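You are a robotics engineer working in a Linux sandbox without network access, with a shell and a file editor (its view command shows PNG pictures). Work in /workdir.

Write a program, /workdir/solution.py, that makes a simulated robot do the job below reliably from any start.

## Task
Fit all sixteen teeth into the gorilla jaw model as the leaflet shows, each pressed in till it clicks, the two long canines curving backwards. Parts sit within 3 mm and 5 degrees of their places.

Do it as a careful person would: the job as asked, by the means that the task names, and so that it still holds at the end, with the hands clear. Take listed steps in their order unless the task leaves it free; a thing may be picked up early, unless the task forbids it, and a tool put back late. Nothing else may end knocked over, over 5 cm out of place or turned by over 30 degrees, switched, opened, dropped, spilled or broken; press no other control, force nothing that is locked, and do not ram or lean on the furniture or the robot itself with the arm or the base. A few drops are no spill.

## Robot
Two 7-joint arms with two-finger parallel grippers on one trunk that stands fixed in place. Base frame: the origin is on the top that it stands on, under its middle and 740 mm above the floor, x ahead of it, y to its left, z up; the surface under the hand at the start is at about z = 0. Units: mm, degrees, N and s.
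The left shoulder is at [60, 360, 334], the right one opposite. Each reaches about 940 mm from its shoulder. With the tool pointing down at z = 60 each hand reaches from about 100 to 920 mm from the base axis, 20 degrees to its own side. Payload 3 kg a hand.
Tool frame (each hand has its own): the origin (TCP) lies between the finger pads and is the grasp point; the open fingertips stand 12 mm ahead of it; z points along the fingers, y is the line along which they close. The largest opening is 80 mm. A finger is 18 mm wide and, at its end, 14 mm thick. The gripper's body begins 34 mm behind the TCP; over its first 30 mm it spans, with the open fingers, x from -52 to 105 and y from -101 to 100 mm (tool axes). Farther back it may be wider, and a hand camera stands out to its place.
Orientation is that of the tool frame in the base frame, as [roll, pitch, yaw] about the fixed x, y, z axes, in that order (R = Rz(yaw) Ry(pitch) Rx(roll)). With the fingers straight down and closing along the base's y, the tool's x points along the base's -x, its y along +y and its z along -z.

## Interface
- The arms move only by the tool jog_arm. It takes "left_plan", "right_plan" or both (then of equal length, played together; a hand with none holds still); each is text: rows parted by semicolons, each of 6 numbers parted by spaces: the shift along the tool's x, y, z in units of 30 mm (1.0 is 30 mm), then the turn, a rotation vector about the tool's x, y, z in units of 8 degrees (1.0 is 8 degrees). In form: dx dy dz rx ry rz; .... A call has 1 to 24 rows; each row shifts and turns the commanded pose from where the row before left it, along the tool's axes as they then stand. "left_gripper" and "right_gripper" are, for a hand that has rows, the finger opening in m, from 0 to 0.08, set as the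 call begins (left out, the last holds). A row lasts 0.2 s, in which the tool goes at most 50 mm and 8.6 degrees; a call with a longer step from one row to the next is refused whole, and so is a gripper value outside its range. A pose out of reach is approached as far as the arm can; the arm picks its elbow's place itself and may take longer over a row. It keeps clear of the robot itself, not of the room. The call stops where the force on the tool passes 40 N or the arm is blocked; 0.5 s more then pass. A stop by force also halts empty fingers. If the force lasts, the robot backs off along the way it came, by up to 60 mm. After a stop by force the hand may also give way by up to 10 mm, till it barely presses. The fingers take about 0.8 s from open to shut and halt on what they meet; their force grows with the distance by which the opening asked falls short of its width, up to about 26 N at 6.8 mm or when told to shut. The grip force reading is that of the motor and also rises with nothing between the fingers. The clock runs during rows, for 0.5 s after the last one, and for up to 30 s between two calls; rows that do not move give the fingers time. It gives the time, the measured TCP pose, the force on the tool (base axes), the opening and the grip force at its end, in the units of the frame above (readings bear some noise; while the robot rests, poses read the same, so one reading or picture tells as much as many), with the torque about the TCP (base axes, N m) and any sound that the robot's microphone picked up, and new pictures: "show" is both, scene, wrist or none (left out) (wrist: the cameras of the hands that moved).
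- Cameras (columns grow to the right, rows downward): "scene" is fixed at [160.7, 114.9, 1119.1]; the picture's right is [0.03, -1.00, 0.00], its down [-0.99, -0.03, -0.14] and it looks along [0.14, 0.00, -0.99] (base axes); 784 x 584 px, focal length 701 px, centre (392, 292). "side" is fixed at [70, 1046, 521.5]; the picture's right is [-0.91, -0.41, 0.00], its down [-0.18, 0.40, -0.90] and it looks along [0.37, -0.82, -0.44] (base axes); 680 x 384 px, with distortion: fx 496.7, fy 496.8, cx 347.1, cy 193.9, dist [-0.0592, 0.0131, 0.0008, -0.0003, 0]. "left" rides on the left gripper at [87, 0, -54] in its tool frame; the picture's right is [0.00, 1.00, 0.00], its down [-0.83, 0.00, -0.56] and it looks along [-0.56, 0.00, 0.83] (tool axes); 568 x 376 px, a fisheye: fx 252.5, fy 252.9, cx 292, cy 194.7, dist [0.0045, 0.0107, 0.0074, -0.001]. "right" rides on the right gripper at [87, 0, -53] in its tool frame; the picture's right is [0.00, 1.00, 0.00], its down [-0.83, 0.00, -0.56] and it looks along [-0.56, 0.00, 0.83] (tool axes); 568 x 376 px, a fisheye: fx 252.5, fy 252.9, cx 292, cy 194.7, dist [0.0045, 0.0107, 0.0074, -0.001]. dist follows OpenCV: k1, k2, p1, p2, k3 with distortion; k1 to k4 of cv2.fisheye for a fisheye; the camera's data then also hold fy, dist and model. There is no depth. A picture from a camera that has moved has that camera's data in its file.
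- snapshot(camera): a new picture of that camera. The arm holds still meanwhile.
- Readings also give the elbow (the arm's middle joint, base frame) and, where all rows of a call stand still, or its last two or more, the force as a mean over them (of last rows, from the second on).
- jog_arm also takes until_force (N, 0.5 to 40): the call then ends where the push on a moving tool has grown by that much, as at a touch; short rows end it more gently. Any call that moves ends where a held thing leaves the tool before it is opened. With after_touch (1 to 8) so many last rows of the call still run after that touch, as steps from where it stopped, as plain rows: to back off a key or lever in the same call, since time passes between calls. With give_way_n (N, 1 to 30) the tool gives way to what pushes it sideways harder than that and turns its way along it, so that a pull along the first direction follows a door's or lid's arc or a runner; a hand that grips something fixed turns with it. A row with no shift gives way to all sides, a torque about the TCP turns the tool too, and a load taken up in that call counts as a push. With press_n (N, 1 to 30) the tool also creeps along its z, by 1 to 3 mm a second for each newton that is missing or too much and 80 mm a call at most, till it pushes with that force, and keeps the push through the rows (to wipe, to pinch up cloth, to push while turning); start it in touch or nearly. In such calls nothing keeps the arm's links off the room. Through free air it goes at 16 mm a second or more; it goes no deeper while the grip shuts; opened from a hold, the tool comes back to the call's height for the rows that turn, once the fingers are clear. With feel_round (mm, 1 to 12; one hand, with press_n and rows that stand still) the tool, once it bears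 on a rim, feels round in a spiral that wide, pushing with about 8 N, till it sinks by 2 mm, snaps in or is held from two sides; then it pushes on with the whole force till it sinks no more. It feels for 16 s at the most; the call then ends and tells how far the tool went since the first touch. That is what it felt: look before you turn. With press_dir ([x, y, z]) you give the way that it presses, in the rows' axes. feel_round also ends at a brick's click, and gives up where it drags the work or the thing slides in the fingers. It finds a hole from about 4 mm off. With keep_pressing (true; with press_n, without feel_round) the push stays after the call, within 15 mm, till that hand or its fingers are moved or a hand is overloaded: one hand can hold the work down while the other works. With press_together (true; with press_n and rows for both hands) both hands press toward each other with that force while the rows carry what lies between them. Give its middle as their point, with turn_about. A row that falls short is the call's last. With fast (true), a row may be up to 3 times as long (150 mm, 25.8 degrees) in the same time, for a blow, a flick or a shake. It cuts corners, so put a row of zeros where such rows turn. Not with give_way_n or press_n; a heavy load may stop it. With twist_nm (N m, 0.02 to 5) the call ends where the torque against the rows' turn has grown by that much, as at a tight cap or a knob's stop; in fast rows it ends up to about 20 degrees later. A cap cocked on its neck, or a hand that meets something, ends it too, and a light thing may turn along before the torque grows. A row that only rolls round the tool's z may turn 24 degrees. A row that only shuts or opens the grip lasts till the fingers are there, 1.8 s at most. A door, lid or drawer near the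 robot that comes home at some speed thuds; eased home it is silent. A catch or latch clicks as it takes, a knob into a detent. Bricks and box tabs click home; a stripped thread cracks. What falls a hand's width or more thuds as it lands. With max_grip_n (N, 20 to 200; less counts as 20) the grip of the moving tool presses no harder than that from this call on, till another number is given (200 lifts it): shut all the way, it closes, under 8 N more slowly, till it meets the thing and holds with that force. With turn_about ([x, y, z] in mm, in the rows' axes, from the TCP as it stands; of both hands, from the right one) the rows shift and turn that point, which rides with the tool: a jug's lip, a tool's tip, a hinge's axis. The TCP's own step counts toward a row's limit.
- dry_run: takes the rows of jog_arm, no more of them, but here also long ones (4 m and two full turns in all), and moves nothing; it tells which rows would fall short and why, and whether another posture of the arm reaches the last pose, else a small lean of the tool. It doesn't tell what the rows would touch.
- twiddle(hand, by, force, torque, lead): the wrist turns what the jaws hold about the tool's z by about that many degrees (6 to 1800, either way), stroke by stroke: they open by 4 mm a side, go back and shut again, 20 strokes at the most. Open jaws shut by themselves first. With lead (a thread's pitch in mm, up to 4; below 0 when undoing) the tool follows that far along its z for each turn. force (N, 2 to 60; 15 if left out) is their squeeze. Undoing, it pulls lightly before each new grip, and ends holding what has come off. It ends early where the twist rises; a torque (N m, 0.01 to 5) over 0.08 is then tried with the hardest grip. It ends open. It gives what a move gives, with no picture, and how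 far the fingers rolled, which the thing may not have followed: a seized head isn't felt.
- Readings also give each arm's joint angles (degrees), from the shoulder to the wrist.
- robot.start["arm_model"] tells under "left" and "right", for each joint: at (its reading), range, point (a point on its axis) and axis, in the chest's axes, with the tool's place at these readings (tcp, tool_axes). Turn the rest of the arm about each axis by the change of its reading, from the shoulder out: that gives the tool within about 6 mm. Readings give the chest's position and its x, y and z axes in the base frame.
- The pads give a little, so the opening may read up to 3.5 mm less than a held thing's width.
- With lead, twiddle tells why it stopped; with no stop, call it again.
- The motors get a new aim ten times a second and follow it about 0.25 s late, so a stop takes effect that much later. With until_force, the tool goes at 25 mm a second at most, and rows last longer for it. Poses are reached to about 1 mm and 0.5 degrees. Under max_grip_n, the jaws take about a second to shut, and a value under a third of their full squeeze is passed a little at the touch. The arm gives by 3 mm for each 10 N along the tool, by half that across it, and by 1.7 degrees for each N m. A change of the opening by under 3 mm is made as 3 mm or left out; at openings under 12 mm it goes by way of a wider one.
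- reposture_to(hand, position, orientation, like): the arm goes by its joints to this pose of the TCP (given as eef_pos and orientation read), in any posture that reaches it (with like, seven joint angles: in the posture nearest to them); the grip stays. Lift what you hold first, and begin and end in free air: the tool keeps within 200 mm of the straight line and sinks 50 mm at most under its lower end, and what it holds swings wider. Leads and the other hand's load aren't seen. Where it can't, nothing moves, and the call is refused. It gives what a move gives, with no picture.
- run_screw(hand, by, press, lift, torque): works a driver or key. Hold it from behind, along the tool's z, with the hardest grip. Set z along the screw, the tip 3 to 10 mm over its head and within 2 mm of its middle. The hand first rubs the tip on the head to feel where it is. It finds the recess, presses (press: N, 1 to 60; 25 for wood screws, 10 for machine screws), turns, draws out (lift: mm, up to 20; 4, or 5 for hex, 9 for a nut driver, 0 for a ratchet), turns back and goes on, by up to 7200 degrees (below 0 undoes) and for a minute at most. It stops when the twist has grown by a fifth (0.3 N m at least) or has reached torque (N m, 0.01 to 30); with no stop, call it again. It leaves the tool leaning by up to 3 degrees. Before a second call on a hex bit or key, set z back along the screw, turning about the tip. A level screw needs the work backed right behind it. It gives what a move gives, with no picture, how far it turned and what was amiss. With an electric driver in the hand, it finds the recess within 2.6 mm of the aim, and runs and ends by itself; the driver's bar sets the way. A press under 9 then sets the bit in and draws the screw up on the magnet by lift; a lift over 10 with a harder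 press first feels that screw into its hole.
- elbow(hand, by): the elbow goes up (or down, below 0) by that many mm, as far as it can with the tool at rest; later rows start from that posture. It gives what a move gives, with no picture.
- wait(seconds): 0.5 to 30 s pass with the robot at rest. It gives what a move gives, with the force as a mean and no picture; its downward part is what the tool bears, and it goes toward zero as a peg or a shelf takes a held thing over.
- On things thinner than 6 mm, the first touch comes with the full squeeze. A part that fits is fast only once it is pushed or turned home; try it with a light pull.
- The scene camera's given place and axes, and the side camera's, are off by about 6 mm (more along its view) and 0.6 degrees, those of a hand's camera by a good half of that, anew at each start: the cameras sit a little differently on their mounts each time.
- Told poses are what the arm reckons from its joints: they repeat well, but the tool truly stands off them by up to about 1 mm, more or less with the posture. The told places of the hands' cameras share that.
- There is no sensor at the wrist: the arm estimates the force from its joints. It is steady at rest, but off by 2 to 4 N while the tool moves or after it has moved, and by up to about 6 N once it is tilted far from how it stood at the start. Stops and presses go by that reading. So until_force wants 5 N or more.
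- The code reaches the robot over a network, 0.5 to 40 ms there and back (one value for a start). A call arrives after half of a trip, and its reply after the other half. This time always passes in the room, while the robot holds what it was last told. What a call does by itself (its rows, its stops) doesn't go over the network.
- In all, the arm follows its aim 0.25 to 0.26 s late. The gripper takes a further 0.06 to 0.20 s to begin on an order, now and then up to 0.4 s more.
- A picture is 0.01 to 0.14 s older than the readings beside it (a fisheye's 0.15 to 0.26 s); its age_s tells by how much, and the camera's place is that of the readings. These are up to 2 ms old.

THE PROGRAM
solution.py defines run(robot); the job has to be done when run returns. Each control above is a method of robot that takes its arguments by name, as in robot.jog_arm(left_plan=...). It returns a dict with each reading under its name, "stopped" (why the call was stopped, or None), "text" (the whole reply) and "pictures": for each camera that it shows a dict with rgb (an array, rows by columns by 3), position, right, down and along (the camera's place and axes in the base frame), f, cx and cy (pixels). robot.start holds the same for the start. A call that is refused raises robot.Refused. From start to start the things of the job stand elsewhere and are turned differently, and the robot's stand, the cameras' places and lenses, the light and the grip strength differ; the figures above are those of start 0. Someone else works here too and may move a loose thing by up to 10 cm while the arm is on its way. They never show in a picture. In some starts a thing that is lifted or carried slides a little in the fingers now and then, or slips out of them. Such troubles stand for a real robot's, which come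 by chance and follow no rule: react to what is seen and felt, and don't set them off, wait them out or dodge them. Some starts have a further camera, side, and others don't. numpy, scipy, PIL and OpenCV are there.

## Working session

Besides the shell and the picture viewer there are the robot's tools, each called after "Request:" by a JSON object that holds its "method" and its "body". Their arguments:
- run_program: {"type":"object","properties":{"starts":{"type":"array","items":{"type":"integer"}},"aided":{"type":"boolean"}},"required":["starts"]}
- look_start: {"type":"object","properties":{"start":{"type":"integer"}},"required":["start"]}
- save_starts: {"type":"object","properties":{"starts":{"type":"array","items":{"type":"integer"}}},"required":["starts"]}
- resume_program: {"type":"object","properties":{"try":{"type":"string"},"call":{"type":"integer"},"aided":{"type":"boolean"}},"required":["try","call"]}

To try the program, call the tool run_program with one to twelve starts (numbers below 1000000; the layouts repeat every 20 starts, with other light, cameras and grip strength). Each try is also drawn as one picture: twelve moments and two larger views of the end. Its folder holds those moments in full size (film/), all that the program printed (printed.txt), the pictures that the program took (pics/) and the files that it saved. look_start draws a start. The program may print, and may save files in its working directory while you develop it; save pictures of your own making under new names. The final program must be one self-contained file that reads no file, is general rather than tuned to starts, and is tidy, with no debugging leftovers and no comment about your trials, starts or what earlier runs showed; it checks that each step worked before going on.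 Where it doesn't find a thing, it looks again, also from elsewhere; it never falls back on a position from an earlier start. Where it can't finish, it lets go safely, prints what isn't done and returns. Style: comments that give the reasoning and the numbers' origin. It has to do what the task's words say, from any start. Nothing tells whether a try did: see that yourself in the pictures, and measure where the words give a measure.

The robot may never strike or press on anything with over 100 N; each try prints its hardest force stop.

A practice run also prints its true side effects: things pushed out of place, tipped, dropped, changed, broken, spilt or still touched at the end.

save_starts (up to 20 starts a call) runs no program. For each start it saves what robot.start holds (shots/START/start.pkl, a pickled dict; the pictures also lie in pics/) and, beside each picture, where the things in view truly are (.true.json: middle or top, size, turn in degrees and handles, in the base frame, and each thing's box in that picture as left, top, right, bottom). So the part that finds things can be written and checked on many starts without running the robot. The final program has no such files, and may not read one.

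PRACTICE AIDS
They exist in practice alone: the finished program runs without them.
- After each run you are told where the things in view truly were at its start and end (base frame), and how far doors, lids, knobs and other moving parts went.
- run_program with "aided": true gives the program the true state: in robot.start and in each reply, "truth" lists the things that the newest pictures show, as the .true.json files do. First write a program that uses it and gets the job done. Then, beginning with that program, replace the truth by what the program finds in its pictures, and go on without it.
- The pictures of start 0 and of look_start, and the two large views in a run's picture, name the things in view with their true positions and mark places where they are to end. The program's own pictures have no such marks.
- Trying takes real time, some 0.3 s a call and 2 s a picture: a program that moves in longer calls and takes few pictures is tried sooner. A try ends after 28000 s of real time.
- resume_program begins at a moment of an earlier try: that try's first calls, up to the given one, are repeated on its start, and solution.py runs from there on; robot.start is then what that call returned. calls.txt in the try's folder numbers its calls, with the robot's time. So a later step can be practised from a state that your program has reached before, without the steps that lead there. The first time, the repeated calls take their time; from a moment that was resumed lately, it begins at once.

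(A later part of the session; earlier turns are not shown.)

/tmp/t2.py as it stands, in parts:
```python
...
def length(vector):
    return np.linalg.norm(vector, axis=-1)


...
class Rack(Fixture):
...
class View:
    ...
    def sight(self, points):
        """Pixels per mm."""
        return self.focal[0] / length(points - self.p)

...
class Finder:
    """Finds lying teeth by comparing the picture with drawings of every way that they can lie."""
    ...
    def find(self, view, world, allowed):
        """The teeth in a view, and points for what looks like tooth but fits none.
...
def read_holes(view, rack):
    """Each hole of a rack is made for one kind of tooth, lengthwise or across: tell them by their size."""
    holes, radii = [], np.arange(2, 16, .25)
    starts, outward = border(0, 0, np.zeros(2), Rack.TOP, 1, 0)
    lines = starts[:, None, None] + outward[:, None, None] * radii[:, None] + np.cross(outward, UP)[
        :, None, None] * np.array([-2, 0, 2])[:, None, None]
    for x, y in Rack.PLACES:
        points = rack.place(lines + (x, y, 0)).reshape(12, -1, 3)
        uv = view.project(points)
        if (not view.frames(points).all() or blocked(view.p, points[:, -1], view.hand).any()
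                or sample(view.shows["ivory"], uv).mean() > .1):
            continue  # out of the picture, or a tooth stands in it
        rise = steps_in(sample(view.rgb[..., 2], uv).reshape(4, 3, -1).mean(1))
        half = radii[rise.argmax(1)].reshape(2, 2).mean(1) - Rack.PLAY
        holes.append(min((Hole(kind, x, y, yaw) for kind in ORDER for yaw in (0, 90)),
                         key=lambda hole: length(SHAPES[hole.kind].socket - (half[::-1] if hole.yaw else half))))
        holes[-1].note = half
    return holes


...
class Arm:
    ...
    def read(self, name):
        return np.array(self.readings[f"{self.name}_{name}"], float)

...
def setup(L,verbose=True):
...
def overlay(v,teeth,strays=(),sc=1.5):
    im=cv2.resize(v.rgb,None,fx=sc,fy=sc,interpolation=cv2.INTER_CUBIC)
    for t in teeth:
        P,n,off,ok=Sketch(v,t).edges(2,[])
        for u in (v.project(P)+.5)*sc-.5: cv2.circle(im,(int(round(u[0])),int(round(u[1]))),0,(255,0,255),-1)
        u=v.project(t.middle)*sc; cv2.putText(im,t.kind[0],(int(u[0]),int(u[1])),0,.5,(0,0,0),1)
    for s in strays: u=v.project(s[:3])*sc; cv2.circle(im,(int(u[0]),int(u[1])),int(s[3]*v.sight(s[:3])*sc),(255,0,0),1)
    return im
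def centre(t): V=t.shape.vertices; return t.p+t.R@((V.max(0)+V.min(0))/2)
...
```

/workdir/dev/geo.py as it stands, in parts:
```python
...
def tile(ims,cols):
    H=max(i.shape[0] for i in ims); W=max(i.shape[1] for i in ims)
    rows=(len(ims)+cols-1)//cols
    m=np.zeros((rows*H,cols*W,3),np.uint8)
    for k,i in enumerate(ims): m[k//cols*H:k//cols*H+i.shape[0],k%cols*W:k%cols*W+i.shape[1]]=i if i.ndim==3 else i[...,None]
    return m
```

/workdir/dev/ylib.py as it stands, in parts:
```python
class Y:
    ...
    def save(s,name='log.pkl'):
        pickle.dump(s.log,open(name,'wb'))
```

```bash
cd /workdir/src; python - <<'E'
import re
s=open('d_fix.py').read()
s=s.replace("half = radii[rise.argmax(1)].reshape(2, 2).mean(1) - Rack.PLAY\n","half = radii[rise.argmax(1)].reshape(2, 2).mean(1) - Rack.PLAY + .5  # the lit rim makes them look smaller\n")
open('d_fix.py','w').write(s)
E
cat > /tmp/t.py <<'E'
F=Finder()
import collections
allerr=[]
for st in (1,3,5,7,8,10):
    L=pickle.load(open(f'/workdir/runs/006_start{st}/log.pkl','rb'))
    W,views=setup(L,False)
    print('start',st,[''.join(h.kind[0].upper() if h.yaw else h.kind[0] for h in r.holes) for r in W.racks])
    ims=[]
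    for cam in views:
        for v in views[cam]:
            if v.d['tag']=='jaw': continue
            t0=time.time()
            teeth,strays=F.find(v,W,lambda P:(P[:,0]>120)&(P[:,0]<640)&(abs(P[:,1])<680)&(v.sight(P)>.6))
            dt=time.time()-t0
            tr=[t for t in v.d['truth'] if 'tooth' in t['name']]
            C=np.array([t['centre'] for t in tr]); out=[]
            for t in teeth:
                c=centre(t); i=length(C-c).argmin(); e=c-C[i]
                ok=tr[i]['name'].split()[0]==t.kind and length(e)<4 and abs(tr[i]['tilt']-t.tilt)<12
                allerr.append((ok,t.sight,*e,t.tilt-tr[i]['tilt'],*t.note))
                if not ok: out.append('%s/%s e%.0f t%.0f/%.0f s%.2f m%.2f %.2f'%(t.kind[0],tr[i]['name'][0],length(e),t.tilt,tr[i]['tilt'],t.sight,*t.note))
            print('  ',cam[0],v.d['tag'],'%.1fs'%dt,len(teeth),len(strays),out)
            if v.d['tag']=='survey': ims.append(overlay(v,teeth,strays,1.3))
    geo.save(f'/workdir/v/f{st}.png',geo.tile(ims,2))
A=np.array(allerr); g=A[:,0]>0; print(g.mean(),A[g].mean(0),A[g].std(0))
E
cat a_base.py b_models.py c_view.py d_fix.py e_arm.py f_world.py ../dev/off.py /tmp/t.py > /tmp/t2.py; time python /tmp/t2.py 2>&1 | cut -c1-230
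```

```text
start 1 ['iMpCimpm', 'PMMICPIM']
   l survey 1.2s 12 3 ['m/m e140 t70/70 s0.66 m0.85 0.62', 'm/m e147 t66/70 s0.66 m0.96 0.62', 'm/m e139 t66/70 s0.67 m0.94 0.46', 'c/c e114 t96/96 s0.63 m0.65 0.71', 'm/c e135 t66/96 s0.65 m0.95 0.48', 'm/p e145 t66/78 s0.66 m0.7
   l survey 0.7s 5 0 []
   l top 0.3s 4 0 []
   l top 1.0s 7 1 ['p/p e4 t76/78 s0.68 m0.40 0.53', 'p/c e7 t80/96 s0.59 m0.67 0.42']
   l top 1.2s 8 8 ['p/m e3 t78/70 s0.86 m0.72 0.73', 'm/m e139 t65/70 s0.96 m0.87 0.42', 'm/p e152 t66/78 s0.89 m0.96 0.62']
   r survey 0.8s 10 0 ['i/p e41 t86/78 s0.84 m0.75 1.00', 'm/c e8 t70/96 s0.64 m0.64 0.50']
   r survey 0.4s 8 0 ['i/p e40 t85/78 s0.78 m0.49 0.76']
   r top 1.1s 10 6 ['i/p e42 t87/78 s0.94 m0.61 0.74']
   r top 1.0s 6 4 ['m/m e6 t72/66 s0.87 m0.41 0.63', 'i/p e41 t85/78 s1.05 m0.48 0.80']
   r top 0.8s 10 1 ['i/p e41 t85/78 s1.10 m0.67 0.91', 'c/c e112 t97/96 s0.59 m0.80 0.41']
start 3 ['iMpCimpm', 'PMMICPIM']
   l survey 0.7s 8 0 []
   l survey 0.3s 7 0 []
   l top 0.3s 4 0 ['p/i e7 t78/86 s0.72 m0.54 0.60']
   l top 0.4s 8 0 []
   l top 0.3s 5 0 ['i/p e10 t94/78 s1.00 m0.36 0.56']
   r survey 0.3s 8 0 ['i/m e61 t89/66 s0.69 m0.61 0.66']
   r survey 0.4s 6 1 ['i/m e63 t86/66 s0.87 m0.69 0.85']
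   r top 0.3s 6 3 ['i/m e62 t85/66 s1.16 m0.62 0.93']
   r top 0.5s 7 2 ['i/m e62 t88/66 s1.20 m0.84 0.85']
   r top 0.5s 8 0 ['i/m e61 t88/66 s0.80 m0.59 0.77']
start 5 ['ipCimpm', 'PMMIPIM']
   l survey 1.0s 8 0 []
   l survey 0.5s 7 0 []
   l top 0.5s 8 0 ['i/p e4 t94/78 s0.85 m0.40 0.64', 'p/m e2 t77/70 s0.84 m0.41 0.53']
   l top 0.6s 6 2 []
   l top 0.6s 7 2 []
   r survey 0.4s 7 0 ['i/p e70 t85/78 s0.68 m0.54 0.88']
   r survey 1.2s 8 0 ['i/p e69 t87/78 s0.82 m0.69 0.89', 'm/m e6 t65/66 s0.70 m0.36 0.53']
   r top 1.7s 6 2 ['i/p e70 t84/78 s0.96 m0.70 0.88']
   r top 0.6s 8 1 ['i/p e70 t84/78 s0.67 m0.36 0.83', 'm/p e72 t73/78 s0.59 m0.64 0.53']
   r top 0.8s 5 1 ['p/m e4 t74/66 s1.04 m0.77 0.79', 'p/p e7 t81/78 s1.08 m0.47 0.57', 'm/p e151 t65/78 s0.58 m0.46 0.53']
start 7 ['iMpCimpm', 'PMMICPIM']
   l survey 0.9s 9 0 ['i/p e165 t84/78 s0.66 m0.60 0.76']
   l survey 0.9s 7 1 []
   l top 0.4s 6 0 ['m/i e15 t74/94 s0.68 m0.65 0.42']
   l top 0.5s 9 0 ['i/p e164 t83/78 s0.92 m0.53 0.72']
   r survey 0.5s 8 0 ['i/p e165 t88/78 s0.70 m0.64 0.91']
   r survey 0.4s 7 0 []
   r top 0.3s 6 0 []
   r top 0.6s 8 0 ['i/p e165 t88/78 s0.83 m0.58 0.78']
   r top 0.8s 6 0 ['m/m e7 t73/66 s0.89 m0.89 0.76']
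start 8 ['iMpCimpm', 'PMMIPIM']
   l survey 0.4s 8 0 []
   l survey 0.5s 8 0 []
   l top 0.5s 7 0 []
   l top 0.3s 5 0 []
   l top 0.5s 10 0 ['p/m e11 t78/70 s0.72 m0.53 0.80', 'p/m e12 t74/66 s0.70 m0.46 0.67', 'i/c e87 t85/0 s0.61 m0.37 0.72']
   r survey 0.5s 8 0 ['i/c e87 t86/0 s0.86 m0.72 0.82']
   r survey 0.7s 8 0 ['i/c e87 t83/0 s0.65 m0.64 0.86']
   r top 0.8s 7 1 ['i/c e87 t85/0 s1.08 m0.57 0.94']
   r top 0.4s 5 0 ['m/m e4 t66/66 s0.89 m0.47 0.89']
   r top 0.9s 7 1 ['i/c e88 t85/0 s1.03 m0.73 0.92', 'i/p e5 t95/78 s0.83 m0.56 0.47']
start 10 ['iMpCimpm', 'PMMICPIM']
   l survey 0.5s 8 0 ['c/i e85 t94/94 s0.66 m0.65 0.44']
   l survey 0.3s 5 0 []
   l top 0.3s 5 0 []
   l top 0.5s 6 0 ['m/m e5 t64/70 s0.77 m0.49 0.73']
   l top 0.5s 8 2 ['m/i e63 t70/94 s0.70 m0.79 0.41', 'm/c e97 t73/96 s0.59 m0.95 0.59', 'm/c e92 t73/96 s0.65 m0.68 0.44']
   r survey 0.9s 12 8 ['m/m e4 t69/66 s0.76 m0.62 0.90', 'i/m e49 t85/66 s0.86 m0.47 0.75', 'm/m e134 t66/66 s0.68 m0.62 0.43', 'c/m e146 t96/66 s0.66 m0.65 0.41', 'p/c e80 t80/96 s0.66 m0.60 0.71']
   r survey 0.3s 6 0 ['i/p e5 t95/78 s0.63 m0.39 0.53']
   r top 1.1s 12 13 ['i/m e49 t86/66 s1.32 m0.82 0.92', 'i/i e5 t88/86 s0.83 m0.41 0.93', 'm/m e4 t66/66 s0.84 m0.48 1.00', 'm/m e139 t66/66 s1.00 m0.91 0.51', 'm/m e152 t69/66 s0.98 m0.90 0.48', 'c/c e98 t98/96 s0.80 m0.73 0.42',
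   r top 0.8s 7 8 ['m/c e81 t70/96 s0.95 m0.51 0.80', 'm/p e344 t73/78 s0.62 m0.48 0.47', 'm/p e321 t66/78 s0.66 m0.37 0.46']
   r top 0.7s 4 5 []
0.8298368298368298 [ 1.     0.923 -0.242  0.374  0.033 -0.165  0.799  0.896] [0.    0.2   0.902 1.164 0.523 1.282 0.165 0.095]
real	0m49.760s
user	1m4.480s
sys	0m0.841s
```

View /workdir/v/f10.png

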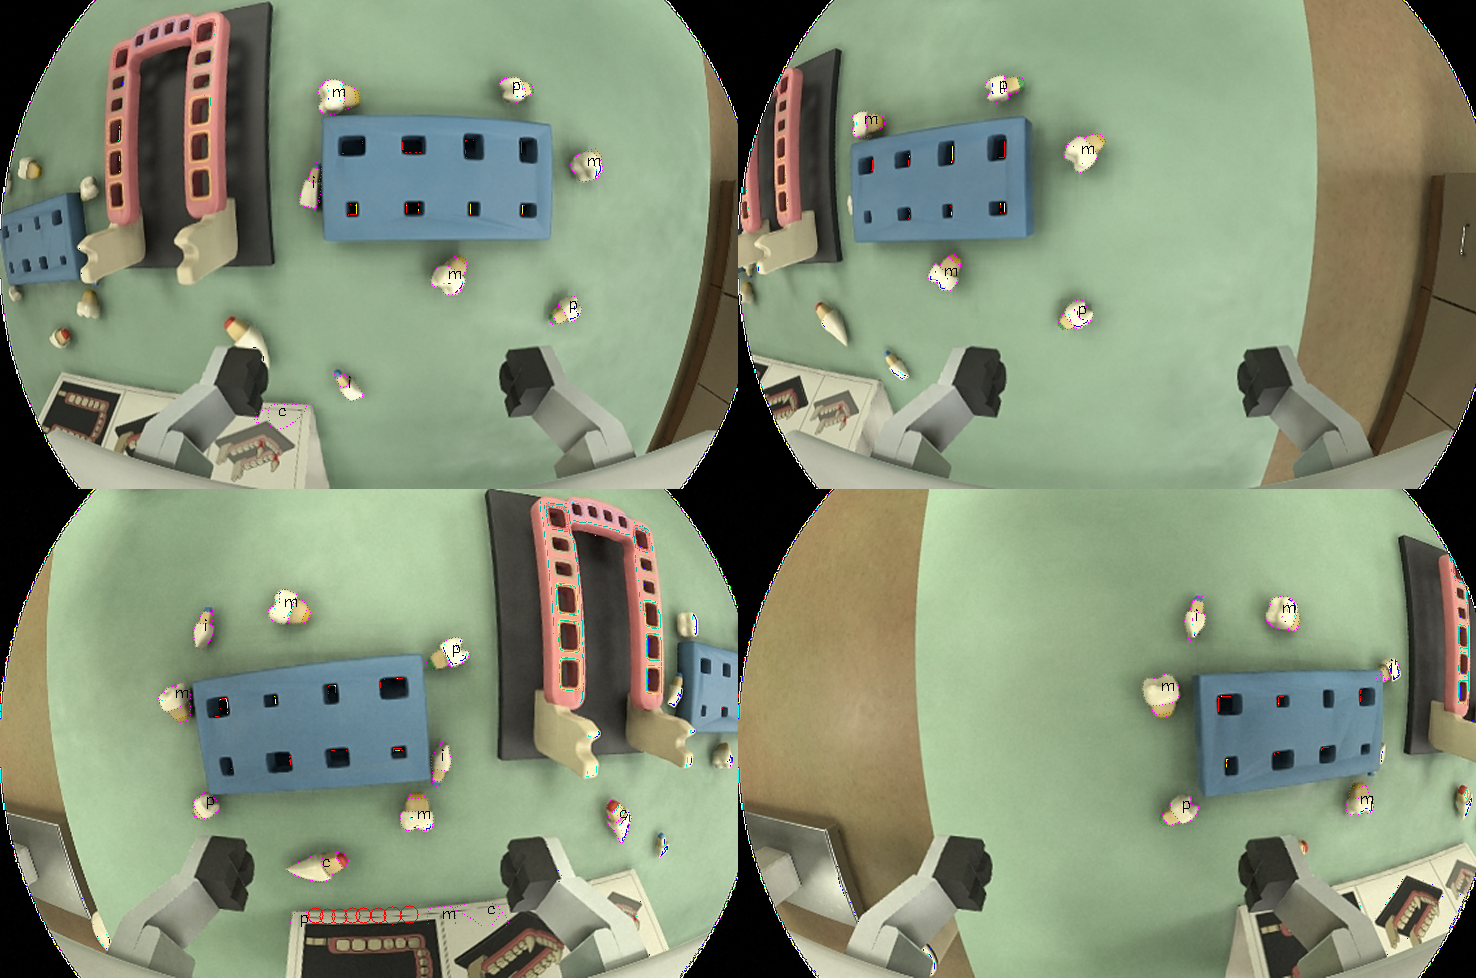

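```bash
cd /workdir; python - <<'E'
import json,glob,pickle,collections,numpy as np
c=collections.Counter()
for s in range(20):
    seen={}
    for f in glob.glob(f'shots/{s}/pics/*.true.json'):
        d=json.load(open(f)); d=d if isinstance(d,list) else d.get('things',d)
        for t in d:
            if 'tooth' in t['name']: seen[tuple(t['centre'])]=t
    for t in seen.values(): c[(t['name'][0],t['tilt'],t['centre'][2])]+=1
    st=pickle.load(open(f'shots/{s}/start.pkl','rb'))
    print(s,len(seen),np.round(st['pictures']['side']['position']) if 'side' in st['pictures'] else None,np.round(st['pictures']['scene']['position']),np.round(st['chest position']),[(t['name'][0],t['tilt'],t['centre']) for t in seen.values() if t['tilt']>110 or t['tilt']<60 or t['centre'][2]>14])
print(sorted(c.items()))
E
```

```text
0 15 [  70. 1046.  522.] [ 161.  115. 1119.] [ -0.   0. 334.] []
1 15 [ -25. -880.  571.] [ 128. -135. 1140.] [  0.   0. 334.] []
2 15 [238. 931. 399.] [ 114.   26. 1104.] [ -0.   0. 334.] []
3 15 [  80. -682.  537.] [ 248.  306. 1441.] [ -0.  -0. 334.] []
4 15 [146. 975. 482.] [  98.   27. 1102.] [  0.   0. 334.] []
5 15 [ 64. 931. 528.] [  61. -115. 1029.] [  0.  -0. 334.] [('m', 0, [374.0, 328.0, 28.0]), ('c', 0, [434.0, -87.0, 39.0])]
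6 15 [ -64. 1269.  679.] [ -50.  -55. 1422.] [ -0.  -0. 334.] []
7 15 [ 723. -807.  410.] [ -12.   48. 1086.] [ -0.   0. 334.] []
8 15 [ 93. 989. 444.] [ 104.   59. 1062.] [  0.   0. 334.] [('c', 0, [384.0, -87.0, 39.0])]
9 15 [ 114. -758.  550.] [  23.  -36. 1030.] [ -0.  -0. 334.] []
10 15 [628. 910. 493.] [ 116.   28. 1079.] [ -0.   0. 334.] []
11 15 [ 165. -783.  452.] [ 155.  -20. 1076.] [ -0.  -0. 334.] []
12 15 [ 582. -834.  336.] [   7.  112. 1091.] [ -0.  -0. 334.] []
13 15 [ 394. 1124.  684.] [  70.   95. 1075.] [  0.  -0. 334.] []
14 15 [ 277. -914.  560.] [ -46.  -86. 1044.] [  0.   0. 334.] []
15 15 [-12. 943. 366.] [  31.  -21. 1095.] [  0.  -0. 334.] []
16 15 [ 74. 805. 545.] [ 124. -113. 1100.] [ -0.  -0. 334.] []
17 15 [305. 836. 502.] [  -2.  -10. 1028.] [  0.  -0. 334.] []
18 15 [  19. -826.  352.] [  22. -108. 1056.] [  0.  -0. 334.] []
19 15 [685. 829. 443.] [  44.   -6. 1096.] [ -0.   0. 334.] []
[(('c', 0, 39.0), 2), (('c', 96, 11.0), 36), (('c', 105, 11.0), 2), (('i', 86, 7.0), 31), (('i', 94, 9.0), 29), (('m', 0, 28.0), 1), (('m', 66, 11.0), 76), (('m', 66, 13.0), 1), (('m', 69, 13.0), 1), (('m', 70, 12.0), 36), (('m', 75, 11.0), 4), (('m', 78, 12.0), 1), (('p', 78, 10.0), 79), (('p', 87, 10.0), 1)]
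```

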